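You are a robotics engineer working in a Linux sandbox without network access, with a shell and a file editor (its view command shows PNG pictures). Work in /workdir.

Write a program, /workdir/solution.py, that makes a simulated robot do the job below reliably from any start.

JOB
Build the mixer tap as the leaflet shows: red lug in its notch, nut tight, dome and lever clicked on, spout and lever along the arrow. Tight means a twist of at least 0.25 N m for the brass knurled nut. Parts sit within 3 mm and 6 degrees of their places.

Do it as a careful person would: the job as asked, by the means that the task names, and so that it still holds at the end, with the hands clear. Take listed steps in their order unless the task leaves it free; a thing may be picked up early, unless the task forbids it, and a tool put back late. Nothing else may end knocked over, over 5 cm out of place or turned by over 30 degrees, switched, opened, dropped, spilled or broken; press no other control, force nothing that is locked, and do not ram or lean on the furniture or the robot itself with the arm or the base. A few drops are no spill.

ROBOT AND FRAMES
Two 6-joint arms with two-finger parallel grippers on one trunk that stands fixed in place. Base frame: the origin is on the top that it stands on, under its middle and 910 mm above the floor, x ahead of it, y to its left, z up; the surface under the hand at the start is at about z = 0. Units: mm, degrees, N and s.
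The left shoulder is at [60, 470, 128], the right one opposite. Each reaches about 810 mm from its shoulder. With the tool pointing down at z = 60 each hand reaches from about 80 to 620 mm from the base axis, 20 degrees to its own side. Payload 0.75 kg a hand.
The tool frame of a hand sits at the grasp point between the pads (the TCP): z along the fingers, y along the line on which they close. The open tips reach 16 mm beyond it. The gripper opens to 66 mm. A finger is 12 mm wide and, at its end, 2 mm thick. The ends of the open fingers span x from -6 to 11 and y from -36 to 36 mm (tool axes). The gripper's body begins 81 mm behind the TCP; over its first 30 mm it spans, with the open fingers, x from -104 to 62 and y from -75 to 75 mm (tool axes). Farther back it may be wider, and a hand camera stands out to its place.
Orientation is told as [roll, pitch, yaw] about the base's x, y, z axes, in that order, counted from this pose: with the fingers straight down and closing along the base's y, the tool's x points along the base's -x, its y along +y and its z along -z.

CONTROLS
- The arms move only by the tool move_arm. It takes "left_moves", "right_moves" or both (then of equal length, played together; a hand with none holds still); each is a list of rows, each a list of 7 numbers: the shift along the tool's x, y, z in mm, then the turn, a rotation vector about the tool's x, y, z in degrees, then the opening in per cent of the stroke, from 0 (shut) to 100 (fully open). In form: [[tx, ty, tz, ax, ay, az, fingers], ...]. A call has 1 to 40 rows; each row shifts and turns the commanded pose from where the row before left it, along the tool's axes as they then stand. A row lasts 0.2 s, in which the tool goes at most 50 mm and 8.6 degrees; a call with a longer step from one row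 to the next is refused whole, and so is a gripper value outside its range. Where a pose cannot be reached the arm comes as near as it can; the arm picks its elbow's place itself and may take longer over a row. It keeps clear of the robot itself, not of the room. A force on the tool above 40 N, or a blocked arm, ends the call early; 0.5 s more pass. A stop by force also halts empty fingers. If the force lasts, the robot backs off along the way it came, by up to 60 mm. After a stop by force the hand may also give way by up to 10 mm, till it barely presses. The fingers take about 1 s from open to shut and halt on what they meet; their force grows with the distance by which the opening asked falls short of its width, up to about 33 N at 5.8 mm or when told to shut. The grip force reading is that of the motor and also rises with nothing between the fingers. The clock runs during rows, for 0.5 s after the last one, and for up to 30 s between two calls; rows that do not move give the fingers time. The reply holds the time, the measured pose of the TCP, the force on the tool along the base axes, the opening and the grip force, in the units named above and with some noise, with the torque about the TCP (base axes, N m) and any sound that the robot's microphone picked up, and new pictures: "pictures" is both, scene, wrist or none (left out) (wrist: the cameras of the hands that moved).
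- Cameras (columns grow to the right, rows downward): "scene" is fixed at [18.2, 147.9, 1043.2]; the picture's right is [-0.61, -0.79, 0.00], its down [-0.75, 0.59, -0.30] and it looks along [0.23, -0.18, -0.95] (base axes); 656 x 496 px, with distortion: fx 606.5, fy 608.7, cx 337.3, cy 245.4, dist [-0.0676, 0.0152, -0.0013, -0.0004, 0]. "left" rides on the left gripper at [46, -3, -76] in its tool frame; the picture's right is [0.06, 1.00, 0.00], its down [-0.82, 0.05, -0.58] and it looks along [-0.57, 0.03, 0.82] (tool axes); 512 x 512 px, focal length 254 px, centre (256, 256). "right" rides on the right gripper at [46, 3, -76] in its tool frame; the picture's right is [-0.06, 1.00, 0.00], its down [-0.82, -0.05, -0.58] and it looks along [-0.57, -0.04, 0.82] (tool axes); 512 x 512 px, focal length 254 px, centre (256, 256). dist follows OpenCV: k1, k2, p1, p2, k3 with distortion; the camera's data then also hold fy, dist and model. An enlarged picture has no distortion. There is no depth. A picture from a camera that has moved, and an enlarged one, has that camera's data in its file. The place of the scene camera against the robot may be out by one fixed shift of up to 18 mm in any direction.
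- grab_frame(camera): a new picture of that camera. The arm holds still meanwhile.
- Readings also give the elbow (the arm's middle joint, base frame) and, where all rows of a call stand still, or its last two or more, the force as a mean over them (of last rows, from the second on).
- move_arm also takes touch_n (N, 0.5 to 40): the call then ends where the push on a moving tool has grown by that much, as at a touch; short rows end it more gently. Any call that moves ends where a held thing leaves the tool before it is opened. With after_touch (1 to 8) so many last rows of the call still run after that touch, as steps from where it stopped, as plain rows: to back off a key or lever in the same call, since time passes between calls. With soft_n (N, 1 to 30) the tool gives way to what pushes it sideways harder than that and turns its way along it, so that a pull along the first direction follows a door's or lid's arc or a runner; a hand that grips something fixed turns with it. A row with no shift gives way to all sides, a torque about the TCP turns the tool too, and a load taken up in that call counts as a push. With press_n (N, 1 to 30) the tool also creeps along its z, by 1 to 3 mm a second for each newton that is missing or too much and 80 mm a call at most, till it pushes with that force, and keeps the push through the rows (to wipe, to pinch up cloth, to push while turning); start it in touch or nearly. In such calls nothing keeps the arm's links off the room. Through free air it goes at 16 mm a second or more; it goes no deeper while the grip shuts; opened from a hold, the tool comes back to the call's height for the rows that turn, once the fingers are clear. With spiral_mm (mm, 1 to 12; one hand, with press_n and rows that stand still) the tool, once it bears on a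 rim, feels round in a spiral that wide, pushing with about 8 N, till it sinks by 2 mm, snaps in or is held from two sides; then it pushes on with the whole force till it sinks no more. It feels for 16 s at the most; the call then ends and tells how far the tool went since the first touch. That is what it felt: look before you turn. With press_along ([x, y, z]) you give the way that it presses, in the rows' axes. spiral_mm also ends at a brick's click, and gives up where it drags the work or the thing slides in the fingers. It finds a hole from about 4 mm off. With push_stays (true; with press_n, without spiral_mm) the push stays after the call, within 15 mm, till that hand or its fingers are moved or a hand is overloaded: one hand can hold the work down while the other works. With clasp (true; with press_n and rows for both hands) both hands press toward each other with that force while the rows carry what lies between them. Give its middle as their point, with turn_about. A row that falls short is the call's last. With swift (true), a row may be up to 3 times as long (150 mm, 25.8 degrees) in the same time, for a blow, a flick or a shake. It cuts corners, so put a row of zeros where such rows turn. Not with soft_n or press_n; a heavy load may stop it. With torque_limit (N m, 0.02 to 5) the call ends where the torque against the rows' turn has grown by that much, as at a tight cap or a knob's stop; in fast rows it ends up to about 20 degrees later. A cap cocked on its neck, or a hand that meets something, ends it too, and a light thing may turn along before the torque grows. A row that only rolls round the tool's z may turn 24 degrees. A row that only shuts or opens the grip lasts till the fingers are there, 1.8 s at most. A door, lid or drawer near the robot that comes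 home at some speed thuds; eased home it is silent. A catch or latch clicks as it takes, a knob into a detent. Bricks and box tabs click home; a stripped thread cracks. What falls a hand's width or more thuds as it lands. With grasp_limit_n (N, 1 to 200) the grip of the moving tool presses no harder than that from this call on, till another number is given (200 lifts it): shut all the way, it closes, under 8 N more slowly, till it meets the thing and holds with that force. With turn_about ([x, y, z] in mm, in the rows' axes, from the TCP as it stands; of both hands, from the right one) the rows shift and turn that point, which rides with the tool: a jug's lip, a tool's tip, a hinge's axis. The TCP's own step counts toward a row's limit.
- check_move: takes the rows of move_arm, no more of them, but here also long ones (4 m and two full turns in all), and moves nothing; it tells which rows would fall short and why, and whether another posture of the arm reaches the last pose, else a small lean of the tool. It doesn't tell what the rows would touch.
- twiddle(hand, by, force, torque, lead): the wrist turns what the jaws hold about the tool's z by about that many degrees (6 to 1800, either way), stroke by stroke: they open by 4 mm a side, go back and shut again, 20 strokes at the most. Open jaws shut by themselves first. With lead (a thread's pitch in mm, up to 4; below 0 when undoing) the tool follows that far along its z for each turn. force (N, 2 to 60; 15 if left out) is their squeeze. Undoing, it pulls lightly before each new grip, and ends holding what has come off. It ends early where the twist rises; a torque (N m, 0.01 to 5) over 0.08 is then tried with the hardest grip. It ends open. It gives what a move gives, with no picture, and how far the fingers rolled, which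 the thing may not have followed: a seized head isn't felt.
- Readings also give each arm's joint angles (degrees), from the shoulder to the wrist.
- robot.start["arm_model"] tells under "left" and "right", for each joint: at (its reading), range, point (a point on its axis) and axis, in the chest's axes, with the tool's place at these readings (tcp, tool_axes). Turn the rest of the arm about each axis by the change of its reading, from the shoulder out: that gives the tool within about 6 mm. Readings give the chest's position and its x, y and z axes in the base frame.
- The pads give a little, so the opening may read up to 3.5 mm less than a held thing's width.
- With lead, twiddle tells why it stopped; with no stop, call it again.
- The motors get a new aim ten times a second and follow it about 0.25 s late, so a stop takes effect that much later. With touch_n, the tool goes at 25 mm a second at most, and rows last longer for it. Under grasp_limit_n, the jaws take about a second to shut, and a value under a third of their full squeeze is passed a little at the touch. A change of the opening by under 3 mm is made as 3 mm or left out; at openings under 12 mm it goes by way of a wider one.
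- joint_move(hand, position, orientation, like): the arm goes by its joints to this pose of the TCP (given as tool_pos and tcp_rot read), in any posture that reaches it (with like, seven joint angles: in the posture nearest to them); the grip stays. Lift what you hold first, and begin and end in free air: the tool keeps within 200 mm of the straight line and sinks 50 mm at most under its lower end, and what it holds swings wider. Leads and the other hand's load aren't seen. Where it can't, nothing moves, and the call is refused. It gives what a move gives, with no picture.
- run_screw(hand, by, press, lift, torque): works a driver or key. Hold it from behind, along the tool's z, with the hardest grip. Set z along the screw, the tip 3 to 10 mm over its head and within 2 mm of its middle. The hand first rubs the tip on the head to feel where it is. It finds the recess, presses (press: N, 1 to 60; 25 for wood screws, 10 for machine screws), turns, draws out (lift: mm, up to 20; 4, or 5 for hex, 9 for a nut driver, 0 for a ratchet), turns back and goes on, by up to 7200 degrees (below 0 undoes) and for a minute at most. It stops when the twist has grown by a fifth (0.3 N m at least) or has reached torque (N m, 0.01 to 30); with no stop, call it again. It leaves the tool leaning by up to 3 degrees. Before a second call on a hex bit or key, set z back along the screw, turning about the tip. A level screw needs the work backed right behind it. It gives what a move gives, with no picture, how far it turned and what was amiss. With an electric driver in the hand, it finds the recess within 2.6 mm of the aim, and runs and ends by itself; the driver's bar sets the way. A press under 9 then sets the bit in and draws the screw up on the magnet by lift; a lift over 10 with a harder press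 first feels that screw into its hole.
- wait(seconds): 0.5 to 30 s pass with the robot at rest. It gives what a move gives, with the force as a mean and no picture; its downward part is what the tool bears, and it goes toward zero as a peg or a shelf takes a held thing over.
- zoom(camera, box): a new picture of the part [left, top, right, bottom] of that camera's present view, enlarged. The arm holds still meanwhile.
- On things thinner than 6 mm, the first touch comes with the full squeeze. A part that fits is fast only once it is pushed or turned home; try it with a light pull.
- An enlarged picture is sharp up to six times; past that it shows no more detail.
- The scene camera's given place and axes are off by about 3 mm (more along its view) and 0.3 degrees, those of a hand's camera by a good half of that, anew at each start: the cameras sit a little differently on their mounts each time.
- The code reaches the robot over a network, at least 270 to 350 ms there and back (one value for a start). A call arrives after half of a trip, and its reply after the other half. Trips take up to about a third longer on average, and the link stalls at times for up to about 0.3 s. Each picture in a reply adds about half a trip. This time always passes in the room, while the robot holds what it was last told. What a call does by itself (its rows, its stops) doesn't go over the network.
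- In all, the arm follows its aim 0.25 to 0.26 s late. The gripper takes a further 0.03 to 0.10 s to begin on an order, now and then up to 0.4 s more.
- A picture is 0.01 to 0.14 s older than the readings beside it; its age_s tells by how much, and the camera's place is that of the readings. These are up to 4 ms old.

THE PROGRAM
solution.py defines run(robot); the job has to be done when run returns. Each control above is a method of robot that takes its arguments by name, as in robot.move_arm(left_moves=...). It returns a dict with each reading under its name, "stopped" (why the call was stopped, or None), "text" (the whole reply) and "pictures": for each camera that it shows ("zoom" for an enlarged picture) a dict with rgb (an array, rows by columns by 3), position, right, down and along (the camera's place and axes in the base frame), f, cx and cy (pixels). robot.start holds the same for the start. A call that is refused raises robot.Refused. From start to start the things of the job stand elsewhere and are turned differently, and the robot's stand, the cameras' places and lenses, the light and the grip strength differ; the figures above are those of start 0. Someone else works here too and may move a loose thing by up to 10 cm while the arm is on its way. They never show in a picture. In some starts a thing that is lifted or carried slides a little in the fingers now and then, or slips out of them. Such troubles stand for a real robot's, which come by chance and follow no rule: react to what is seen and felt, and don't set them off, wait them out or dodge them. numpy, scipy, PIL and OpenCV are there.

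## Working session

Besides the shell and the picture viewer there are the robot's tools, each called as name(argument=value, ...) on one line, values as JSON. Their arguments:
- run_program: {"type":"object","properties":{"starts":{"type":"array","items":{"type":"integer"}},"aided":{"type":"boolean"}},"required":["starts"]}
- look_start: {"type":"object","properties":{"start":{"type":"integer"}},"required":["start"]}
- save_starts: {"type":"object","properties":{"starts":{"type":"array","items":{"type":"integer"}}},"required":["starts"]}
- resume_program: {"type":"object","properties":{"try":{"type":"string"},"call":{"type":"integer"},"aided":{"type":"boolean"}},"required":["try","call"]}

Start 0 reads:
time_s: 0.0
left_tool_pos: [347.3, 62.5, 251.9]
left_tcp_rot: [0.9, 0.6, -0.3]
left_force: [0.9, -0.9, 0.4]
left_wrist_torque: [0.02, 0.04, -0.03]
left_finger_gap: 66.1
left_grip_force: 0.1
left_joint angles: [54.8, 36.4, 0.0, 30.6, 0.0, 114.1, 54.5]
left_elbow: [190.1, 284.9, 334.1]
right_tool_pos: [315.2, -158.2, 253.8]
right_tcp_rot: [-0.6, 0.6, 0.3]
right_force: [-0.3, 0.0, -0.4]
right_wrist_torque: [0.0, -0.01, 0.03]
right_finger_gap: 66.1
right_grip_force: 0.1
right_joint angles: [50.7, 9.6, 0.0, 72.8, 0.1, 98.5, 50.4]
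right_elbow: [129.0, -386.1, 413.9]
chest position: [0.1, -0.1, 127.9]
chest axes: [[1.0, -0.0002, 0.0], [0.0002, 1.0, 0.0], [0.0, 0.0, 1.0]]
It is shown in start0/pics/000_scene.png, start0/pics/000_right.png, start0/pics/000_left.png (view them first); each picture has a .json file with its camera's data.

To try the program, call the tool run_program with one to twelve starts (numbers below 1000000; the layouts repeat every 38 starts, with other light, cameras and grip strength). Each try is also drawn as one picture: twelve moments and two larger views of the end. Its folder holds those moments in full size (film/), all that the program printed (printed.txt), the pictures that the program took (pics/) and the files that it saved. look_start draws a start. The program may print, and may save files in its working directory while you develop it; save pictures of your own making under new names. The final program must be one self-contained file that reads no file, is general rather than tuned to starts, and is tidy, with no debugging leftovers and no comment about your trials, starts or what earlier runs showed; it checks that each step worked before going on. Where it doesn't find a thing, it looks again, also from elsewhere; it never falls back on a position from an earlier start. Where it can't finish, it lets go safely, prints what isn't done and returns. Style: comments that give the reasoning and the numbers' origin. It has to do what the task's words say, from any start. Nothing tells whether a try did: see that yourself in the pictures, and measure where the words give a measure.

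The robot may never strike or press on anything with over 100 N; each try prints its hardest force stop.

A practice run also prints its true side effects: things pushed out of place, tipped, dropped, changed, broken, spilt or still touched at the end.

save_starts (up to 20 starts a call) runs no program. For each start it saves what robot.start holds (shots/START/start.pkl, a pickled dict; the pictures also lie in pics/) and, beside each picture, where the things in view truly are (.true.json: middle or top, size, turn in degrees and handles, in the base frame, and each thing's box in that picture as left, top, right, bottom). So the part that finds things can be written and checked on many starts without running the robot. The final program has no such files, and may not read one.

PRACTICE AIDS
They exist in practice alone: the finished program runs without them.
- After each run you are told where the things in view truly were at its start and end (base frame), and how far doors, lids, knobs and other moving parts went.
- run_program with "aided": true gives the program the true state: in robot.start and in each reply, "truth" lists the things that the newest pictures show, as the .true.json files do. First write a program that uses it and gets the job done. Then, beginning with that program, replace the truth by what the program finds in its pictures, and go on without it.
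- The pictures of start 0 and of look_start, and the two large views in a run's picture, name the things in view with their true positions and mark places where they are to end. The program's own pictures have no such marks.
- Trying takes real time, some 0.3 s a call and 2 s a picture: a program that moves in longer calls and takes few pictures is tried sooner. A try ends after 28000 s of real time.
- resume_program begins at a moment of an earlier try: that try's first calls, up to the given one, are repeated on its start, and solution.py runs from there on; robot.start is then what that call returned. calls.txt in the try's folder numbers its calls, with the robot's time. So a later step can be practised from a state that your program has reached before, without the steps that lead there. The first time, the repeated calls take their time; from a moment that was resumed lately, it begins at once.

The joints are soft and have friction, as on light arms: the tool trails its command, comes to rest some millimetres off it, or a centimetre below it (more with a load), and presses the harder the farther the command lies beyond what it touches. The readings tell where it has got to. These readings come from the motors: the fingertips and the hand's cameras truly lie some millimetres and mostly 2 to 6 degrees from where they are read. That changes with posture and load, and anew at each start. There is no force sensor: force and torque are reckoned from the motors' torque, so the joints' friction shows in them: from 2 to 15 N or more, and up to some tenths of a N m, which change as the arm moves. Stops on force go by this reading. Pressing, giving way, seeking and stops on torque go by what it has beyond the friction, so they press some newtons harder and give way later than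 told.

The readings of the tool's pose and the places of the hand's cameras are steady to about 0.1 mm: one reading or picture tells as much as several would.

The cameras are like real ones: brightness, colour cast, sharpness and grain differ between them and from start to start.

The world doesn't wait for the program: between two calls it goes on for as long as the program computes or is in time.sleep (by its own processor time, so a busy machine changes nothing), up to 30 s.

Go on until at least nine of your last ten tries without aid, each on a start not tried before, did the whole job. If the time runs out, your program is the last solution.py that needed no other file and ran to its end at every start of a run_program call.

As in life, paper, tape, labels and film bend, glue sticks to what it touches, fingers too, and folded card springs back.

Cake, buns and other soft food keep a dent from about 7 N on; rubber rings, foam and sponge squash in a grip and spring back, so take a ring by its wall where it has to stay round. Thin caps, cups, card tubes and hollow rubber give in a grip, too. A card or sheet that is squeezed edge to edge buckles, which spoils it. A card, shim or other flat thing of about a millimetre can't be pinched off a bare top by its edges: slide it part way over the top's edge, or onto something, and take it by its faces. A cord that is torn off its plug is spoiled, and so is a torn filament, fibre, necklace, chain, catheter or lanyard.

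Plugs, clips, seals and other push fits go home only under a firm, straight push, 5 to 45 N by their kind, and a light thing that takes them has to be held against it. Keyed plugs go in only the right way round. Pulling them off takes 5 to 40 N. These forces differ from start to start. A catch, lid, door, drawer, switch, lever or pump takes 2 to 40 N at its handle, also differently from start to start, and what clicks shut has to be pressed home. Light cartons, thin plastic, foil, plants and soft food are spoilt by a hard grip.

```bash
cd /workdir && ls -laR . | head -50 && cat start0/pics/*.json && nproc && free -g && python3 -V
```

```text
.:
total 16
drwxr-xr-x  4 agent agent 4096 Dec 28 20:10 .
drwxr-xr-x 22 root  root  4096 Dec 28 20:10 ..
drwxr-xr-x  2 agent agent 4096 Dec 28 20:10 pics
drwxr-xr-x  3 agent agent 4096 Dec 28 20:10 start0

./pics:
total 8
drwxr-xr-x 2 agent agent 4096 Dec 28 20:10 .
drwxr-xr-x 4 agent agent 4096 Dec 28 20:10 ..

./start0:
total 12
drwxr-xr-x 3 agent agent 4096 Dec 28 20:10 .
drwxr-xr-x 4 agent agent 4096 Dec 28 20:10 ..
drwxr-xr-x 2 agent agent 4096 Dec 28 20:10 pics

./start0/pics:
total 1168
drwxr-xr-x 2 agent agent   4096 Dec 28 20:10 .
drwxr-xr-x 3 agent agent   4096 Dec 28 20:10 ..
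-rw-r--r-- 1 agent agent    194 Jan  1  1970 000_left.json
-rw-r--r-- 1 agent agent 362616 Jan  1  1970 000_left.png
-rw-r--r-- 1 agent agent    198 Jan  1  1970 000_right.json
-rw-r--r-- 1 agent agent 357577 Jan  1  1970 000_right.png
-rw-r--r-- 1 agent agent    276 Jan  1  1970 000_scene.json
-rw-r--r-- 1 agent agent 448859 Jan  1  1970 000_scene.png
{"position": [301.4, 58.1, 329.2], "right": [-0.0526, 0.9985, 0.0157], "down": [0.8221, 0.0344, 0.5683], "along": [0.5669, 0.0429, -0.8226], "f": 253.9, "cx": 256.0, "cy": 256.0, "age_s": 0.036}{"position": [268.9, -153.4, 331.2], "right": [0.0566, 0.9983, -0.0117], "down": [0.8218, -0.0399, 0.5683], "along": [0.5669, -0.0417, -0.8227], "f": 253.9, "cx": 256.0, "cy": 256.0, "age_s": 0.029}{"position": [18.2, 147.9, 1043.2], "right": [-0.6132, -0.7899, 0.0], "down": [-0.7542, 0.5855, -0.2974], "along": [0.2349, -0.1824, -0.9547], "f": 606.5, "cx": 337.3, "cy": 245.4, "fy": 608.7, "dist": [-0.0676, 0.0152, -0.0013, -0.0004, 0], "model": "radial", "age_s": 0.101}2
               total        used        free      shared  buff/cache   available
Mem:               3           0           3           0           0           3
Swap:              0           0           0
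Python 3.13.15
```

View /workdir/start0/pics/000_scene.png

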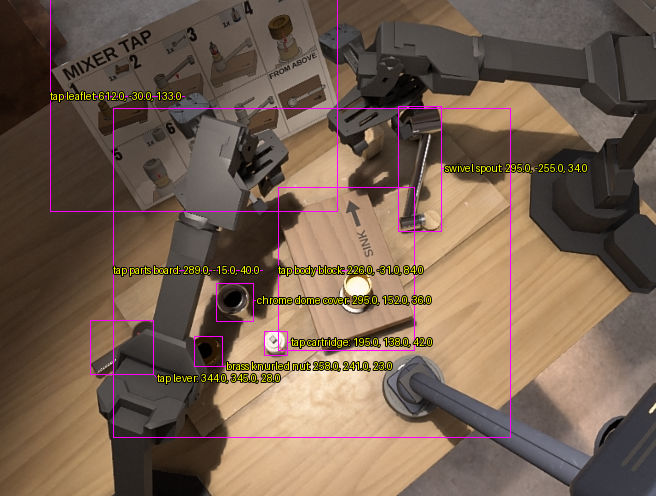

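View /workdir/start0/pics/000_right.png

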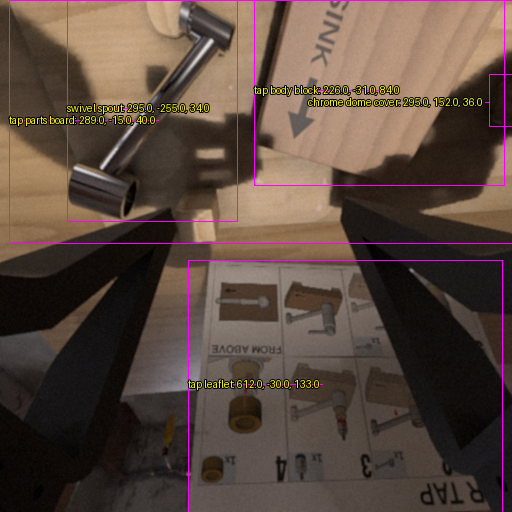

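View /workdir/start0/pics/000_left.png

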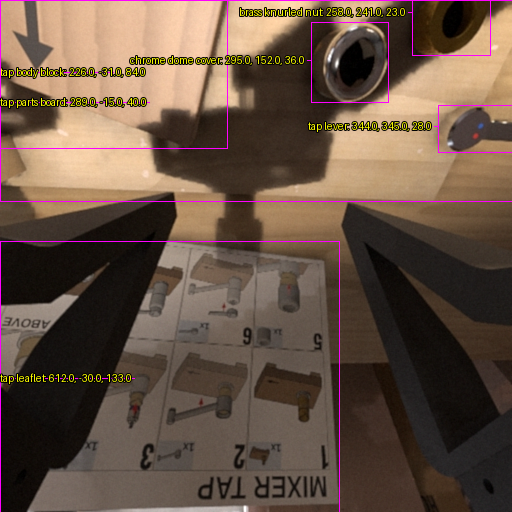

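save_starts(starts=[0,1,2,3,4,5,6,7,8,9,10,11,12,13,14,15,16,17,18,19])

```text
shots/0: start.pkl, pics/000_scene.true.json, pics/000_right.true.json, pics/000_left.true.json
shots/1: start.pkl, pics/000_scene.true.json, pics/000_right.true.json, pics/000_left.true.json
shots/2: start.pkl, pics/000_scene.true.json, pics/000_right.true.json, pics/000_left.true.json
shots/3: start.pkl, pics/000_scene.true.json, pics/000_right.true.json, pics/000_left.true.json
shots/4: start.pkl, pics/000_scene.true.json, pics/000_right.true.json, pics/000_left.true.json
shots/5: start.pkl, pics/000_scene.true.json, pics/000_right.true.json, pics/000_left.true.json
shots/6: start.pkl, pics/000_scene.true.json, pics/000_right.true.json, pics/000_left.true.json
shots/7: start.pkl, pics/000_scene.true.json, pics/000_right.true.json, pics/000_left.true.json
shots/8: start.pkl, pics/000_scene.true.json, pics/000_right.true.json, pics/000_left.true.json
shots/9: start.pkl, pics/000_scene.true.json, pics/000_right.true.json, pics/000_left.true.json
shots/10: start.pkl, pics/000_scene.true.json, pics/000_right.true.json, pics/000_left.true.json
shots/11: start.pkl, pics/000_scene.true.json, pics/000_right.true.json, pics/000_left.true.json
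shots/12: start.pkl, pics/000_scene.true.json, pics/000_right.true.json, pics/000_left.true.json
shots/13: start.pkl, pics/000_scene.true.json, pics/000_right.true.json, pics/000_left.true.json
shots/14: start.pkl, pics/000_scene.true.json, pics/000_right.true.json, pics/000_left.true.json
shots/15: start.pkl, pics/000_scene.true.json, pics/000_right.true.json, pics/000_left.true.json
shots/16: start.pkl, pics/000_scene.true.json, pics/000_right.true.json, pics/000_left.true.json
shots/17: start.pkl, pics/000_scene.true.json, pics/000_right.true.json, pics/000_left.true.json
shots/18: start.pkl, pics/000_scene.true.json, pics/000_right.true.json, pics/000_left.true.json
shots/19: start.pkl, pics/000_scene.true.json, pics/000_right.true.json, pics/000_left.true.json
```

look_start(start=1)

```text
time_s: 0.0
left_tool_pos: [287.0, 30.3, 252.5]
left_tcp_rot: [0.9, 0.4, -0.2]
left_force: [-0.4, 0.9, -0.8]
left_wrist_torque: [-0.06, -0.03, 0.01]
left_finger_gap: 66.0
left_grip_force: 0.1
left_joint angles: [62.7, 34.6, 0.0, 33.7, 0.0, 112.7, 62.4]
left_elbow: [161.1, 275.0, 341.0]
right_tool_pos: [322.5, -265.7, 254.5]
right_tcp_rot: [-0.6, 0.5, 0.1]
right_force: [0.7, 0.7, -0.4]
right_wrist_torque: [-0.01, -0.02, 0.02]
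right_finger_gap: 66.0
right_grip_force: 0.0
right_joint angles: [38.0, -4.4, 0.0, 90.1, -0.1, 95.1, 37.7]
right_elbow: [88.9, -448.1, 432.0]
chest position: [-0.0, -0.1, 127.8]
chest axes: [[1.0, -0.0002, 0.0], [0.0002, 1.0, 0.0], [0.0, 0.0, 1.0]]
pictures: runs/002_start1/pics/000_scene.png, runs/002_start1/pics/000_right.png, runs/002_start1/pics/000_left.png
```

save_starts(starts=[20,21,22,23,24,25,26,27,28,29,30,31,32,33,34,35,36,37,38,39])

```text
shots/20: start.pkl, pics/000_scene.true.json, pics/000_right.true.json, pics/000_left.true.json
shots/21: start.pkl, pics/000_scene.true.json, pics/000_right.true.json, pics/000_left.true.json
shots/22: start.pkl, pics/000_scene.true.json, pics/000_right.true.json, pics/000_left.true.json
shots/23: start.pkl, pics/000_scene.true.json, pics/000_right.true.json, pics/000_left.true.json
shots/24: start.pkl, pics/000_scene.true.json, pics/000_right.true.json, pics/000_left.true.json
shots/25: start.pkl, pics/000_scene.true.json, pics/000_right.true.json, pics/000_left.true.json
shots/26: start.pkl, pics/000_scene.true.json, pics/000_right.true.json, pics/000_left.true.json
shots/27: start.pkl, pics/000_scene.true.json, pics/000_right.true.json, pics/000_left.true.json
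shots/28: start.pkl, pics/000_scene.true.json, pics/000_right.true.json, pics/000_left.true.json
shots/29: start.pkl, pics/000_scene.true.json, pics/000_right.true.json, pics/000_left.true.json
shots/30: start.pkl, pics/000_scene.true.json, pics/000_right.true.json, pics/000_left.true.json
shots/31: start.pkl, pics/000_scene.true.json, pics/000_right.true.json, pics/000_left.true.json
shots/32: start.pkl, pics/000_scene.true.json, pics/000_right.true.json, pics/000_left.true.json
shots/33: start.pkl, pics/000_scene.true.json, pics/000_right.true.json, pics/000_left.true.json
shots/34: start.pkl, pics/000_scene.true.json, pics/000_right.true.json, pics/000_left.true.json
shots/35: start.pkl, pics/000_scene.true.json, pics/000_right.true.json, pics/000_left.true.json
shots/36: start.pkl, pics/000_scene.true.json, pics/000_right.true.json, pics/000_left.true.json
shots/37: start.pkl, pics/000_scene.true.json, pics/000_right.true.json, pics/000_left.true.json
shots/38: start.pkl, pics/000_scene.true.json, pics/000_right.true.json, pics/000_left.true.json
shots/39: start.pkl, pics/000_scene.true.json, pics/000_right.true.json, pics/000_left.true.json
```

```bash
cd /workdir && ls shots/0 shots/0/pics && cat shots/0/pics/000_scene.true.json && python3 -c "
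import pickle
d=pickle.load(open('shots/0/start.pkl','rb'))
for k,v in d.items():
    if k=='pictures':
        for c,p in v.items():
            print(c,{kk:(vv if kk!='rgb' else vv.shape) for kk,vv in p.items()})
    else: print(k,':',v)
"
```

```text
shots/0:
pics
start.pkl

shots/0/pics:
000_left.json
000_left.png
000_left.true.json
000_right.json
000_right.png
000_right.true.json
000_scene.json
000_scene.png
000_scene.true.json
{"time_s": 0.0, "things": [{"name": "tap body block", "centre": [226.0, -31.0, 84.0], "size": [240.0, 160.0, 150.0], "yaw": -19.0, "tilt": 0, "foot_top_z": [9.0, 159.0], "box": [278, 187, 414, 350]}, {"name": "tap cartridge", "centre": [195.0, 138.0, 42.0], "size": [35.0, 38.0, 66.0], "yaw": -85.0, "tilt": 0, "foot_top_z": [9.0, 75.0], "box": [264, 331, 287, 355]}, {"name": "swivel spout", "centre": [295.0, -255.0, 34.0], "size": [225.0, 53.0, 116.0], "yaw": 154.0, "tilt": 90, "foot_top_z": [6.0, 63.0], "box": [398, 106, 441, 231]}, {"name": "brass knurled nut", "centre": [258.0, 241.0, 23.0], "size": [47.0, 47.0, 28.0], "yaw": 177.0, "tilt": 0, "foot_top_z": [9.0, 37.0], "box": [194, 336, 222, 366]}, {"name": "chrome dome cover", "centre": [295.0, 152.0, 36.0], "size": [54.0, 54.0, 54.0], "yaw": 71.0, "tilt": 0, "foot_top_z": [9.0, 64.0], "box": [216, 283, 253, 321]}, {"name": "tap lever", "centre": [344.0, 345.0, 28.0], "size": [121.0, 45.0, 38.0], "yaw": 91.0, "tilt": 0, "foot_top_z": [9.0, 47.0], "box": [90, 320, 153, 374]}, {"name": "tap parts board", "centre": [289.0, -15.0, 40.0], "size": [680.0, 290.0, 79.0], "yaw": -91.0, "tilt": 0, "foot_top_z": [0.0, 79.0], "box": [113, 108, 510, 437]}, {"name": "tap leaflet", "centre": [612.0, -30.0, 133.0], "size": [420.0, 193.0, 265.0], "yaw": -98.0, "tilt": 0, "foot_top_z": [0.0, 265.0], "box":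 [50, -19, 337, 211]}]}stopped : None
text : time_s: 0.0
left_tool_pos: [347.3, 62.5, 251.9]
left_tcp_rot: [0.9, 0.6, -0.3]
left_force: [0.9, -0.9, 0.4]
left_wrist_torque: [0.02, 0.04, -0.03]
left_finger_gap: 66.1
left_grip_force: 0.1
left_joint angles: [54.8, 36.4, 0.0, 30.6, 0.0, 114.1, 54.5]
left_elbow: [190.1, 284.9, 334.1]
right_tool_pos: [315.2, -158.2, 253.8]
right_tcp_rot: [-0.6, 0.6, 0.3]
right_force: [-0.3, 0.0, -0.4]
right_wrist_torque: [0.0, -0.01, 0.03]
right_finger_gap: 66.1
right_grip_force: 0.1
right_joint angles: [50.7, 9.6, 0.0, 72.8, 0.1, 98.5, 50.4]
right_elbow: [129.0, -386.1, 413.9]
chest position: [0.1, -0.1, 127.9]
chest axes: [[1.0, -0.0002, 0.0], [0.0002, 1.0, 0.0], [0.0, 0.0, 1.0]]
time_s : 0.0
left_tool_pos : [347.3, 62.5, 251.9]
left_tcp_rot : [0.9, 0.6, -0.3]
left_force : [0.9, -0.9, 0.4]
left_wrist_torque : [0.02, 0.04, -0.03]
left_finger_gap : 66.1
left_grip_force : 0.1
left_joint angles : [54.8, 36.4, 0.0, 30.6, 0.0, 114.1, 54.5]
left_elbow : [190.1, 284.9, 334.1]
right_tool_pos : [315.2, -158.2, 253.8]
right_tcp_rot : [-0.6, 0.6, 0.3]
right_force : [-0.3, 0.0, -0.4]
right_wrist_torque : [0.0, -0.01, 0.03]
right_finger_gap : 66.1
right_grip_force : 0.1
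right_joint angles : [50.7, 9.6, 0.0, 72.8, 0.1, 98.5, 50.4]
right_elbow : [129.0, -386.1, 413.9]
chest position : [0.1, -0.1, 127.9]
chest axes : [[1.0, -0.0002, 0.0], [0.0002, 1.0, 0.0], [0.0, 0.0, 1.0]]
scene {'position': array([  18.2,  147.9, 1043.2]), 'right': array([-0.6132, -0.7899,  0.    ]), 'down': array([-0.7542,  0.5855, -0.2974]), 'along': array([ 0.2349, -0.1824, -0.9547]), 'f': 606.5, 'cx': 337.3, 'cy': 245.4, 'fy': 608.7, 'dist': array([-0.0676,  0.0152, -0.0013, -0.0004,  0.    ]), 'model': 'radial', 'age_s': 0.101, 'rgb': (496, 656, 3)}
right {'position': array([ 268.9, -153.4,  331.2]), 'right': array([ 0.0566,  0.9983, -0.0117]), 'down': array([ 0.8218, -0.0399,  0.5683]), 'along': array([ 0.5669, -0.0417, -0.8227]), 'f': 253.9, 'cx': 256.0, 'cy': 256.0, 'age_s': 0.029, 'rgb': (512, 512, 3)}
left {'position': array([301.4,  58.1, 329.2]), 'right': array([-0.0526,  0.9985,  0.0157]), 'down': array([0.8221, 0.0344, 0.5683]), 'along': array([ 0.5669,  0.0429, -0.8226]), 'f': 253.9, 'cx': 256.0, 'cy': 256.0, 'age_s': 0.036, 'rgb': (512, 512, 3)}
arm_model : {'left': {'at': [54.82, 36.37, 0.0, 30.63, 0.01, 114.06, 54.46], 'range': [[-175.0, 175.0], [-104.0, 70.0], [0.0, 0.0], [2.0, 178.0], [-175.0, 175.0], [-105.0, 126.0], [-175.0, 175.0]], 'point': [[60.0, 470.0, -48.0], [60.0, 470.0, 0.0], [60.0, 470.0, 0.0], [190.1, 285.4, 206.3], [296.2, 134.9, 284.4], [349.2, 59.7, 323.5], [348.1, 61.3, 218.8]], 'axis': [[0.0, 0.0, -1.0], [0.8173, 0.5762, 0.0], [0.0, 0.0, 0.0], [0.8173, 0.5762, 0.0], [-0.5304, 0.7524, -0.3907], [0.8174, 0.5761, -0.0002], [0.0109, -0.0151, 0.9998]], 'slides': [False, False, False, False, False, False, False], 'tcp': [347.1, 62.7, 123.8], 'tool_axes': [[-0.9999, 0.0054, 0.0102], [0.0056, 0.9999, 0.015], [-0.0101, 0.0151, -0.9998]]}, 'right':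 {'at': [50.69, 9.59, 0.0, 72.85, 0.06, 98.45, 50.37], 'range': [[-175.0, 175.0], [-104.0, 70.0], [0.0, 0.0], [2.0, 178.0], [-175.0, 175.0], [-105.0, 126.0], [-175.0, 175.0]], 'point': [[60.0, -470.0, -48.0], [60.0, -470.0, 0.0], [60.0, -470.0, 0.0], [128.9, -385.9, 285.9], [254.5, -232.5, 312.3], [317.3, -155.8, 325.4], [316.2, -157.0, 220.7]], 'axis': [[0.0, 0.0, 1.0], [-0.7737, 0.6336, 0.0], [0.0, 0.0, 0.0], [-0.7737, 0.6336, 0.0], [0.6281, 0.767, 0.1316], [-0.7738, 0.6335, 0.001], [-0.0106, -0.0114, -0.9999]], 'slides': [False, False, False, False, False, False, False], 'tcp': [315.2, -158.1, 125.7], 'tool_axes': [[-0.9999, -0.0047, 0.0099], [-0.0049, 0.9999, -0.0113], [-0.0098, -0.0114, -0.9999]]}}
```

View /workdir/runs/002_start1/pics/000_scene.png

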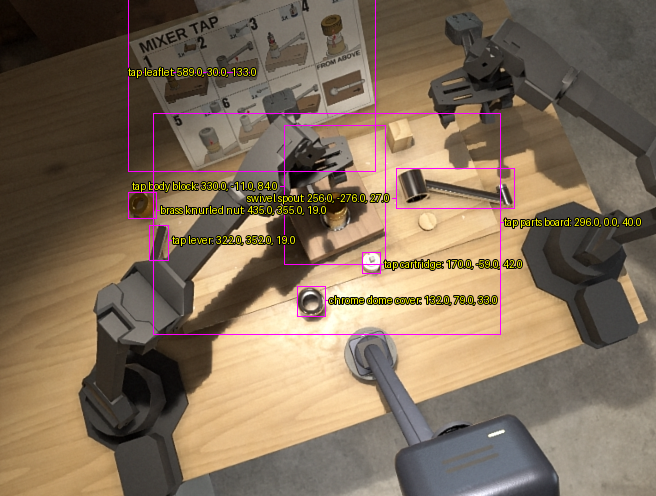

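```bash
cd /workdir && mkdir -p dev v && cat > dev/tab.py <<'E'
import json
for s in range(40):
    T={}
    for c in ('scene','left','right'):
        for t in json.load(open(f'shots/{s}/pics/000_{c}.true.json'))['things']:
            T[t['name']]=t
    print('start',s)
    for n in sorted(T):
        t=T[n]
        print('   ',n.ljust(20),t['centre'],t['size'],'yaw',t['yaw'],'tilt',t['tilt'],t['foot_top_z'],{k:v for k,v in t.items() if k not in('name','centre','size','yaw','tilt','foot_top_z','box')})
E
python3 dev/tab.py | head -110
python3 - <<'E'
from PIL import Image
for k in range(0,40,6):
    W=Image.new('RGB',(656*3,496*2))
    for i in range(6):
        if k+i<40: W.paste(Image.open(f'/workdir/shots/{k+i}/pics/000_scene.png'),(656*(i%3),496*(i//3)))
    W.save(f'/workdir/v/ov{k}.png')
E
```

```text
start 0
    brass knurled nut    [258.0, 241.0, 23.0] [47.0, 47.0, 28.0] yaw 177.0 tilt 0 [9.0, 37.0] {}
    chrome dome cover    [295.0, 152.0, 36.0] [54.0, 54.0, 54.0] yaw 71.0 tilt 0 [9.0, 64.0] {}
    swivel spout         [295.0, -255.0, 34.0] [225.0, 53.0, 116.0] yaw 154.0 tilt 90 [6.0, 63.0] {}
    tap body block       [226.0, -31.0, 84.0] [240.0, 160.0, 150.0] yaw -19.0 tilt 0 [9.0, 159.0] {}
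    tap cartridge        [195.0, 138.0, 42.0] [35.0, 38.0, 66.0] yaw -85.0 tilt 0 [9.0, 75.0] {}
    tap leaflet          [612.0, -30.0, 133.0] [420.0, 193.0, 265.0] yaw -98.0 tilt 0 [0.0, 265.0] {}
    tap lever            [344.0, 345.0, 28.0] [121.0, 45.0, 38.0] yaw 91.0 tilt 0 [9.0, 47.0] {}
    tap parts board      [289.0, -15.0, 40.0] [680.0, 290.0, 79.0] yaw -91.0 tilt 0 [0.0, 79.0] {}
start 1
    brass knurled nut    [435.0, 355.0, 19.0] [47.0, 47.0, 28.0] yaw -5.0 tilt 12 [-1.0, 39.0] {}
    chrome dome cover    [132.0, 79.0, 33.0] [54.0, 54.0, 54.0] yaw -169.0 tilt 13 [-1.0, 66.0] {}
    swivel spout         [256.0, -276.0, 27.0] [225.0, 53.0, 116.0] yaw -92.0 tilt 90 [-12.0, 66.0] {}
    tap body block       [330.0, -11.0, 84.0] [240.0, 160.0, 150.0] yaw 6.0 tilt 0 [9.0, 159.0] {}
    tap cartridge        [170.0, -59.0, 42.0] [35.0, 38.0, 66.0] yaw 93.0 tilt 0 [9.0, 75.0] {}
    tap leaflet          [589.0, 30.0, 133.0] [420.0, 193.0, 265.0] yaw -86.0 tilt 0 [0.0, 265.0] {}
    tap lever            [322.0, 352.0, 19.0] [121.0, 45.0, 38.0] yaw -34.0 tilt 0 [0.0, 38.0] {}
    tap parts board      [296.0, 0.0, 40.0] [680.0, 290.0, 79.0] yaw -90.0 tilt 0 [0.0, 79.0] {}
start 2
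    brass knurled nut    [272.0, 260.0, 23.0] [47.0, 47.0, 28.0] yaw -61.0 tilt 0 [9.0, 37.0] {}
    chrome dome cover    [321.0, 180.0, 36.0] [54.0, 54.0, 54.0] yaw -168.0 tilt 0 [9.0, 64.0] {}
    swivel spout         [315.0, -331.0, 25.0] [225.0, 53.0, 116.0] yaw -67.0 tilt 90 [-15.0, 66.0] {}
    tap body block       [311.0, -44.0, 84.0] [240.0, 160.0, 150.0] yaw 130.0 tilt 0 [9.0, 159.0] {}
    tap cartridge        [137.0, 216.0, 42.0] [35.0, 38.0, 66.0] yaw 67.0 tilt 0 [9.0, 75.0] {}
    tap leaflet          [587.0, 4.0, 133.0] [420.0, 193.0, 265.0] yaw -95.0 tilt 0 [0.0, 265.0] {}
    tap lever            [388.0, 283.0, 28.0] [121.0, 45.0, 38.0] yaw 156.0 tilt 0 [9.0, 47.0] {}
    tap parts board      [285.0, -31.0, 40.0] [680.0, 290.0, 79.0] yaw -87.0 tilt 0 [0.0, 79.0] {}
start 3
    brass knurled nut    [248.0, 340.0, 23.0] [47.0, 47.0, 28.0] yaw 142.0 tilt 0 [9.0, 37.0] {}
    chrome dome cover    [159.0, 359.0, 36.0] [54.0, 54.0, 54.0] yaw -164.0 tilt 0 [9.0, 64.0] {}
    swivel spout         [255.0, -177.0, 67.0] [225.0, 53.0, 116.0] yaw -1.0 tilt 0 [9.0, 125.0] {}
    tap body block       [202.0, -11.0, 84.0] [240.0, 160.0, 150.0] yaw -16.0 tilt 0 [9.0, 159.0] {}
    tap cartridge        [143.0, 239.0, 42.0] [35.0, 38.0, 66.0] yaw -71.0 tilt 0 [9.0, 75.0] {}
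    tap leaflet          [598.0, -81.0, 133.0] [420.0, 193.0, 265.0] yaw -89.0 tilt 0 [0.0, 265.0] {}
    tap lever            [340.0, 247.0, 28.0] [121.0, 45.0, 38.0] yaw -93.0 tilt 0 [9.0, 47.0] {}
    tap parts board      [255.0, 23.0, 40.0] [680.0, 290.0, 79.0] yaw -91.0 tilt 0 [0.0, 79.0] {}
start 4
    brass knurled nut    [393.0, 350.0, 19.0] [47.0, 47.0, 28.0] yaw -12.0 tilt 13 [-1.0, 39.0] {}
    chrome dome cover    [279.0, 181.0, 36.0] [54.0, 54.0, 54.0] yaw -86.0 tilt 0 [9.0, 64.0] {}
    swivel spout         [273.0, -244.0, 33.0] [225.0, 53.0, 116.0] yaw 168.0 tilt 90 [4.0, 63.0] {}
    tap body block       [226.0, -80.0, 84.0] [240.0, 160.0, 150.0] yaw -178.0 tilt 0 [9.0, 159.0] {}
    tap cartridge        [318.0, 94.0, 42.0] [35.0, 38.0, 66.0] yaw -14.0 tilt 0 [9.0, 75.0] {}
    tap leaflet          [595.0, -3.0, 133.0] [420.0, 193.0, 265.0] yaw -82.0 tilt 0 [0.0, 265.0] {}
    tap lever            [230.0, 386.0, 19.0] [121.0, 45.0, 38.0] yaw -17.0 tilt 0 [0.0, 38.0] {}
    tap parts board      [288.0, -14.0, 40.0] [680.0, 290.0, 79.0] yaw -86.0 tilt 0 [0.0, 79.0] {}
start 5
    brass knurled nut    [227.0, 360.0, 22.0] [47.0, 47.0, 28.0] yaw -127.0 tilt 21 [-3.0, 46.0] {}
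    chrome dome cover    [299.0, 209.0, 36.0] [54.0, 54.0, 54.0] yaw -89.0 tilt 0 [9.0, 64.0] {}
    swivel spout         [272.0, -270.0, 30.0] [225.0, 53.0, 116.0] yaw 16.0 tilt 90 [-5.0, 65.0] {}
    tap body block       [308.0, 5.0, 84.0] [240.0, 160.0, 150.0] yaw -151.0 tilt 0 [9.0, 159.0] {}
    tap cartridge        [94.0, 307.0, 16.0] [35.0, 38.0, 66.0] yaw -93.0 tilt 90 [-10.0, 42.0] {}
    tap leaflet          [567.0, -132.0, 133.0] [420.0, 193.0, 265.0] yaw -91.0 tilt 0 [0.0, 265.0] {}
    tap lever            [350.0, 305.0, 28.0] [121.0, 45.0, 38.0] yaw 16.0 tilt 0 [9.0, 47.0] {}
    tap parts board      [296.0, 14.0, 40.0] [680.0, 290.0, 79.0] yaw -89.0 tilt 0 [0.0, 79.0] {}
start 6
    brass knurled nut    [197.0, 324.0, 23.0] [47.0, 47.0, 28.0] yaw -85.0 tilt 0 [9.0, 37.0] {}
    chrome dome cover    [104.0, 329.0, 33.0] [54.0, 54.0, 54.0] yaw -121.0 tilt 13 [0.0, 66.0] {}
    swivel spout         [307.0, -290.0, 30.0] [225.0, 53.0, 116.0] yaw 174.0 tilt 90 [-5.0, 65.0] {}
    tap body block       [218.0, 26.0, 84.0] [240.0, 160.0, 150.0] yaw -23.0 tilt 0 [9.0, 159.0] {}
    tap cartridge        [226.0, 185.0, 42.0] [35.0, 38.0, 66.0] yaw -92.0 tilt 0 [9.0, 75.0] {}
    tap leaflet          [566.0, -10.0, 133.0] [420.0, 193.0, 265.0] yaw -91.0 tilt 0 [0.0, 265.0] {}
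    tap lever            [343.0, 255.0, 28.0] [121.0, 45.0, 38.0] yaw 64.0 tilt 0 [9.0, 47.0] {}
    tap parts board      [251.0, -2.0, 40.0] [680.0, 290.0, 79.0] yaw -90.0 tilt 0 [0.0, 79.0] {}
start 7
    brass knurled nut    [279.0, 294.0, 23.0] [47.0, 47.0, 28.0] yaw -169.0 tilt 0 [9.0, 37.0] {}
    chrome dome cover    [301.0, 195.0, 36.0] [54.0, 54.0, 54.0] yaw -90.0 tilt 0 [9.0, 64.0] {}
    swivel spout         [238.0, -264.0, 29.0] [225.0, 53.0, 116.0] yaw -141.0 tilt 90 [-6.0, 65.0] {}
    tap body block       [256.0, 0.0, 84.0] [240.0, 160.0, 150.0] yaw -90.0 tilt 0 [9.0, 159.0] {}
    tap cartridge        [78.0, 126.0, 18.0] [35.0, 38.0, 66.0] yaw 94.0 tilt 90 [-2.0, 37.0] {}
    tap leaflet          [611.0, -32.0, 133.0] [420.0, 193.0, 265.0] yaw -82.0 tilt 0 [0.0, 265.0] {}
    tap lever            [222.0, 376.0, 19.0] [121.0, 45.0, 38.0] yaw 171.0 tilt 0 [0.0, 38.0] {}
    tap parts board      [296.0, 0.0, 40.0] [680.0, 290.0, 79.0] yaw -90.0 tilt 0 [0.0, 79.0] {}
start 8
    brass knurled nut    [278.0, 250.0, 23.0] [47.0, 47.0, 28.0] yaw 39.0 tilt 0 [9.0, 37.0] {}
    chrome dome cover    [178.0, -105.0, 36.0] [54.0, 54.0, 54.0] yaw 5.0 tilt 0 [9.0, 64.0] {}
    swivel spout         [289.0, -304.0, 26.0] [225.0, 53.0, 116.0] yaw 99.0 tilt 86 [-11.0, 64.0] {}
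    tap body block       [291.0, 25.0, 84.0] [240.0, 160.0, 150.0] yaw 3.0 tilt 0 [9.0, 159.0] {}
    tap cartridge        [192.0, 220.0, 42.0] [35.0, 38.0, 66.0] yaw 84.0 tilt 0 [9.0, 75.0] {}
    tap leaflet          [604.0, -84.0, 133.0] [420.0, 193.0, 265.0] yaw -86.0 tilt 0 [0.0, 265.0] {}
    tap lever            [271.0, 335.0, 14.0] [121.0, 45.0, 38.0] yaw 1.0 tilt 30 [-32.0, 60.0] {}
    tap parts board      [263.0, -28.0, 40.0] [680.0, 290.0, 79.0] yaw -97.0 tilt 0 [0.0, 79.0] {}
start 9
    brass knurled nut    [265.0, 341.0, 20.0] [47.0, 47.0, 28.0] yaw 81.0 tilt 16 [0.0, 41.0] {}
    chrome dome cover    [161.0, 240.0, 36.0] [54.0, 54.0, 54.0] yaw -16.0 tilt 0 [9.0, 64.0] {}
    swivel spout         [302.0, -253.0, 30.0] [225.0, 53.0, 116.0] yaw 100.0 tilt 90 [-5.0, 65.0] {}
    tap body block       [223.0, 34.0, 84.0] [240.0, 160.0, 150.0] yaw -173.0 tilt 0 [9.0, 159.0] {}
    tap cartridge        [156.0, 369.0, 33.0] [35.0, 38.0, 66.0] yaw 48.0 tilt 0 [0.0, 66.0] {}
    tap leaflet          [603.0, -72.0, 133.0] [420.0, 193.0, 265.0] yaw -95.0 tilt 0 [0.0, 265.0] {}
    tap lever            [433.0, 285.0, 28.0] [121.0, 45.0, 38.0] yaw 35.0 tilt 0 [9.0, 47.0] {}
    tap parts board      [271.0, -12.0, 40.0] [680.0, 290.0, 79.0] yaw -94.0 tilt 0 [0.0, 79.0] {}
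start 10
    brass knurled nut    [223.0, 298.0, 19.0] [47.0, 47.0, 28.0] yaw -91.0 tilt 13 [0.0, 38.0] {}
    chrome dome cover    [283.0, 111.0, 36.0] [54.0, 54.0, 54.0] yaw 89.0 tilt 0 [9.0, 64.0] {}
    swivel spout         [230.0, -308.0, 30.0] [225.0, 53.0, 116.0] yaw -14.0 tilt 90 [-5.0, 65.0] {}
    tap body block       [277.0, -82.0, 84.0] [240.0, 160.0, 150.0] yaw 61.0 tilt 0 [9.0, 159.0] {}
    tap cartridge        [184.0, 117.0, 42.0] [35.0, 38.0, 66.0] yaw -111.0 tilt 0 [9.0, 75.0] {}
    tap leaflet          [597.0, -79.0, 133.0] [420.0, 193.0, 265.0] yaw -102.0 tilt 0 [0.0, 265.0] {}
    tap lever            [338.0, 367.0, 19.0] [121.0, 45.0, 38.0] yaw 121.0 tilt 0 [0.0, 38.0] {}
    tap parts board      [296.0, -62.0, 40.0] [680.0, 290.0, 79.0] yaw -90.0 tilt 0 [0.0, 79.0] {}
start 11
    brass knurled nut    [242.0, 372.0, 14.0] [47.0, 47.0, 28.0] yaw -128.0 tilt 0 [0.0, 28.0] {}
    chrome dome cover    [339.0, 138.0, 36.0] [54.0, 54.0, 54.0] yaw -15.0 tilt 0 [9.0, 64.0] {}
    swivel spout         [326.0, -283.0, 30.0] [225.0, 53.0, 116.0] yaw 28.0 tilt 90 [-5.0, 65.0] {}
    tap body block       [226.0, -52.0, 84.0] [240.0, 160.0, 150.0] yaw 38.0 tilt 0 [9.0, 159.0] {}
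    tap leaflet          [599.0, 81.0, 133.0] [420.0, 193.0, 265.0] yaw -81.0 tilt 0 [0.0, 265.0] {}
    tap lever            [363.0, 397.0, 19.0] [121.0, 45.0, 38.0] yaw 64.0 tilt 0 [0.0, 38.0] {}
    tap parts board      [290.0, -26.0, 40.0] [680.0, 290.0, 79.0] yaw -92.0 tilt 0 [0.0, 79.0] {}
start 12
    brass knurled nut    [279.0, 269.0, 23.0] [47.0, 47.0, 28.0] yaw 134.0 tilt 0 [9.0, 37.0] {}
    chrome dome cover    [280.0, 171.0, 36.0] [54.0, 54.0, 54.0] yaw 179.0 tilt 0 [9.0, 64.0] {}Traceback (most recent call last):
  File "/workdir/dev/tab.py", line 10, in <module>
    print('   ',n.ljust(20),t['centre'],t['size'],'yaw',t['yaw'],'tilt',t['tilt'],t['foot_top_z'],{k:v for k,v in t.items() if k not in('name','centre','size','yaw','tilt','foot_top_z','box')})
    ~~~~~^^^^^^^^^^^^^^^^^^^^^^^^^^^^^^^^^^^^^^^^^^^^^^^^^^^^^^^^^^^^^^^^^^^^^^^^^^^^^^^^^^^^^^^^^^^^^^^^^^^^^^^^^^^^^^^^^^^^^^^^^^^^^^^^^^^^^^^^^^^^^^^^^^^^^^^^^^^^^^^^^^^^^^^^^^^^^^^^^^^^^^^^
BrokenPipeError: [Errno 32] Broken pipe
```

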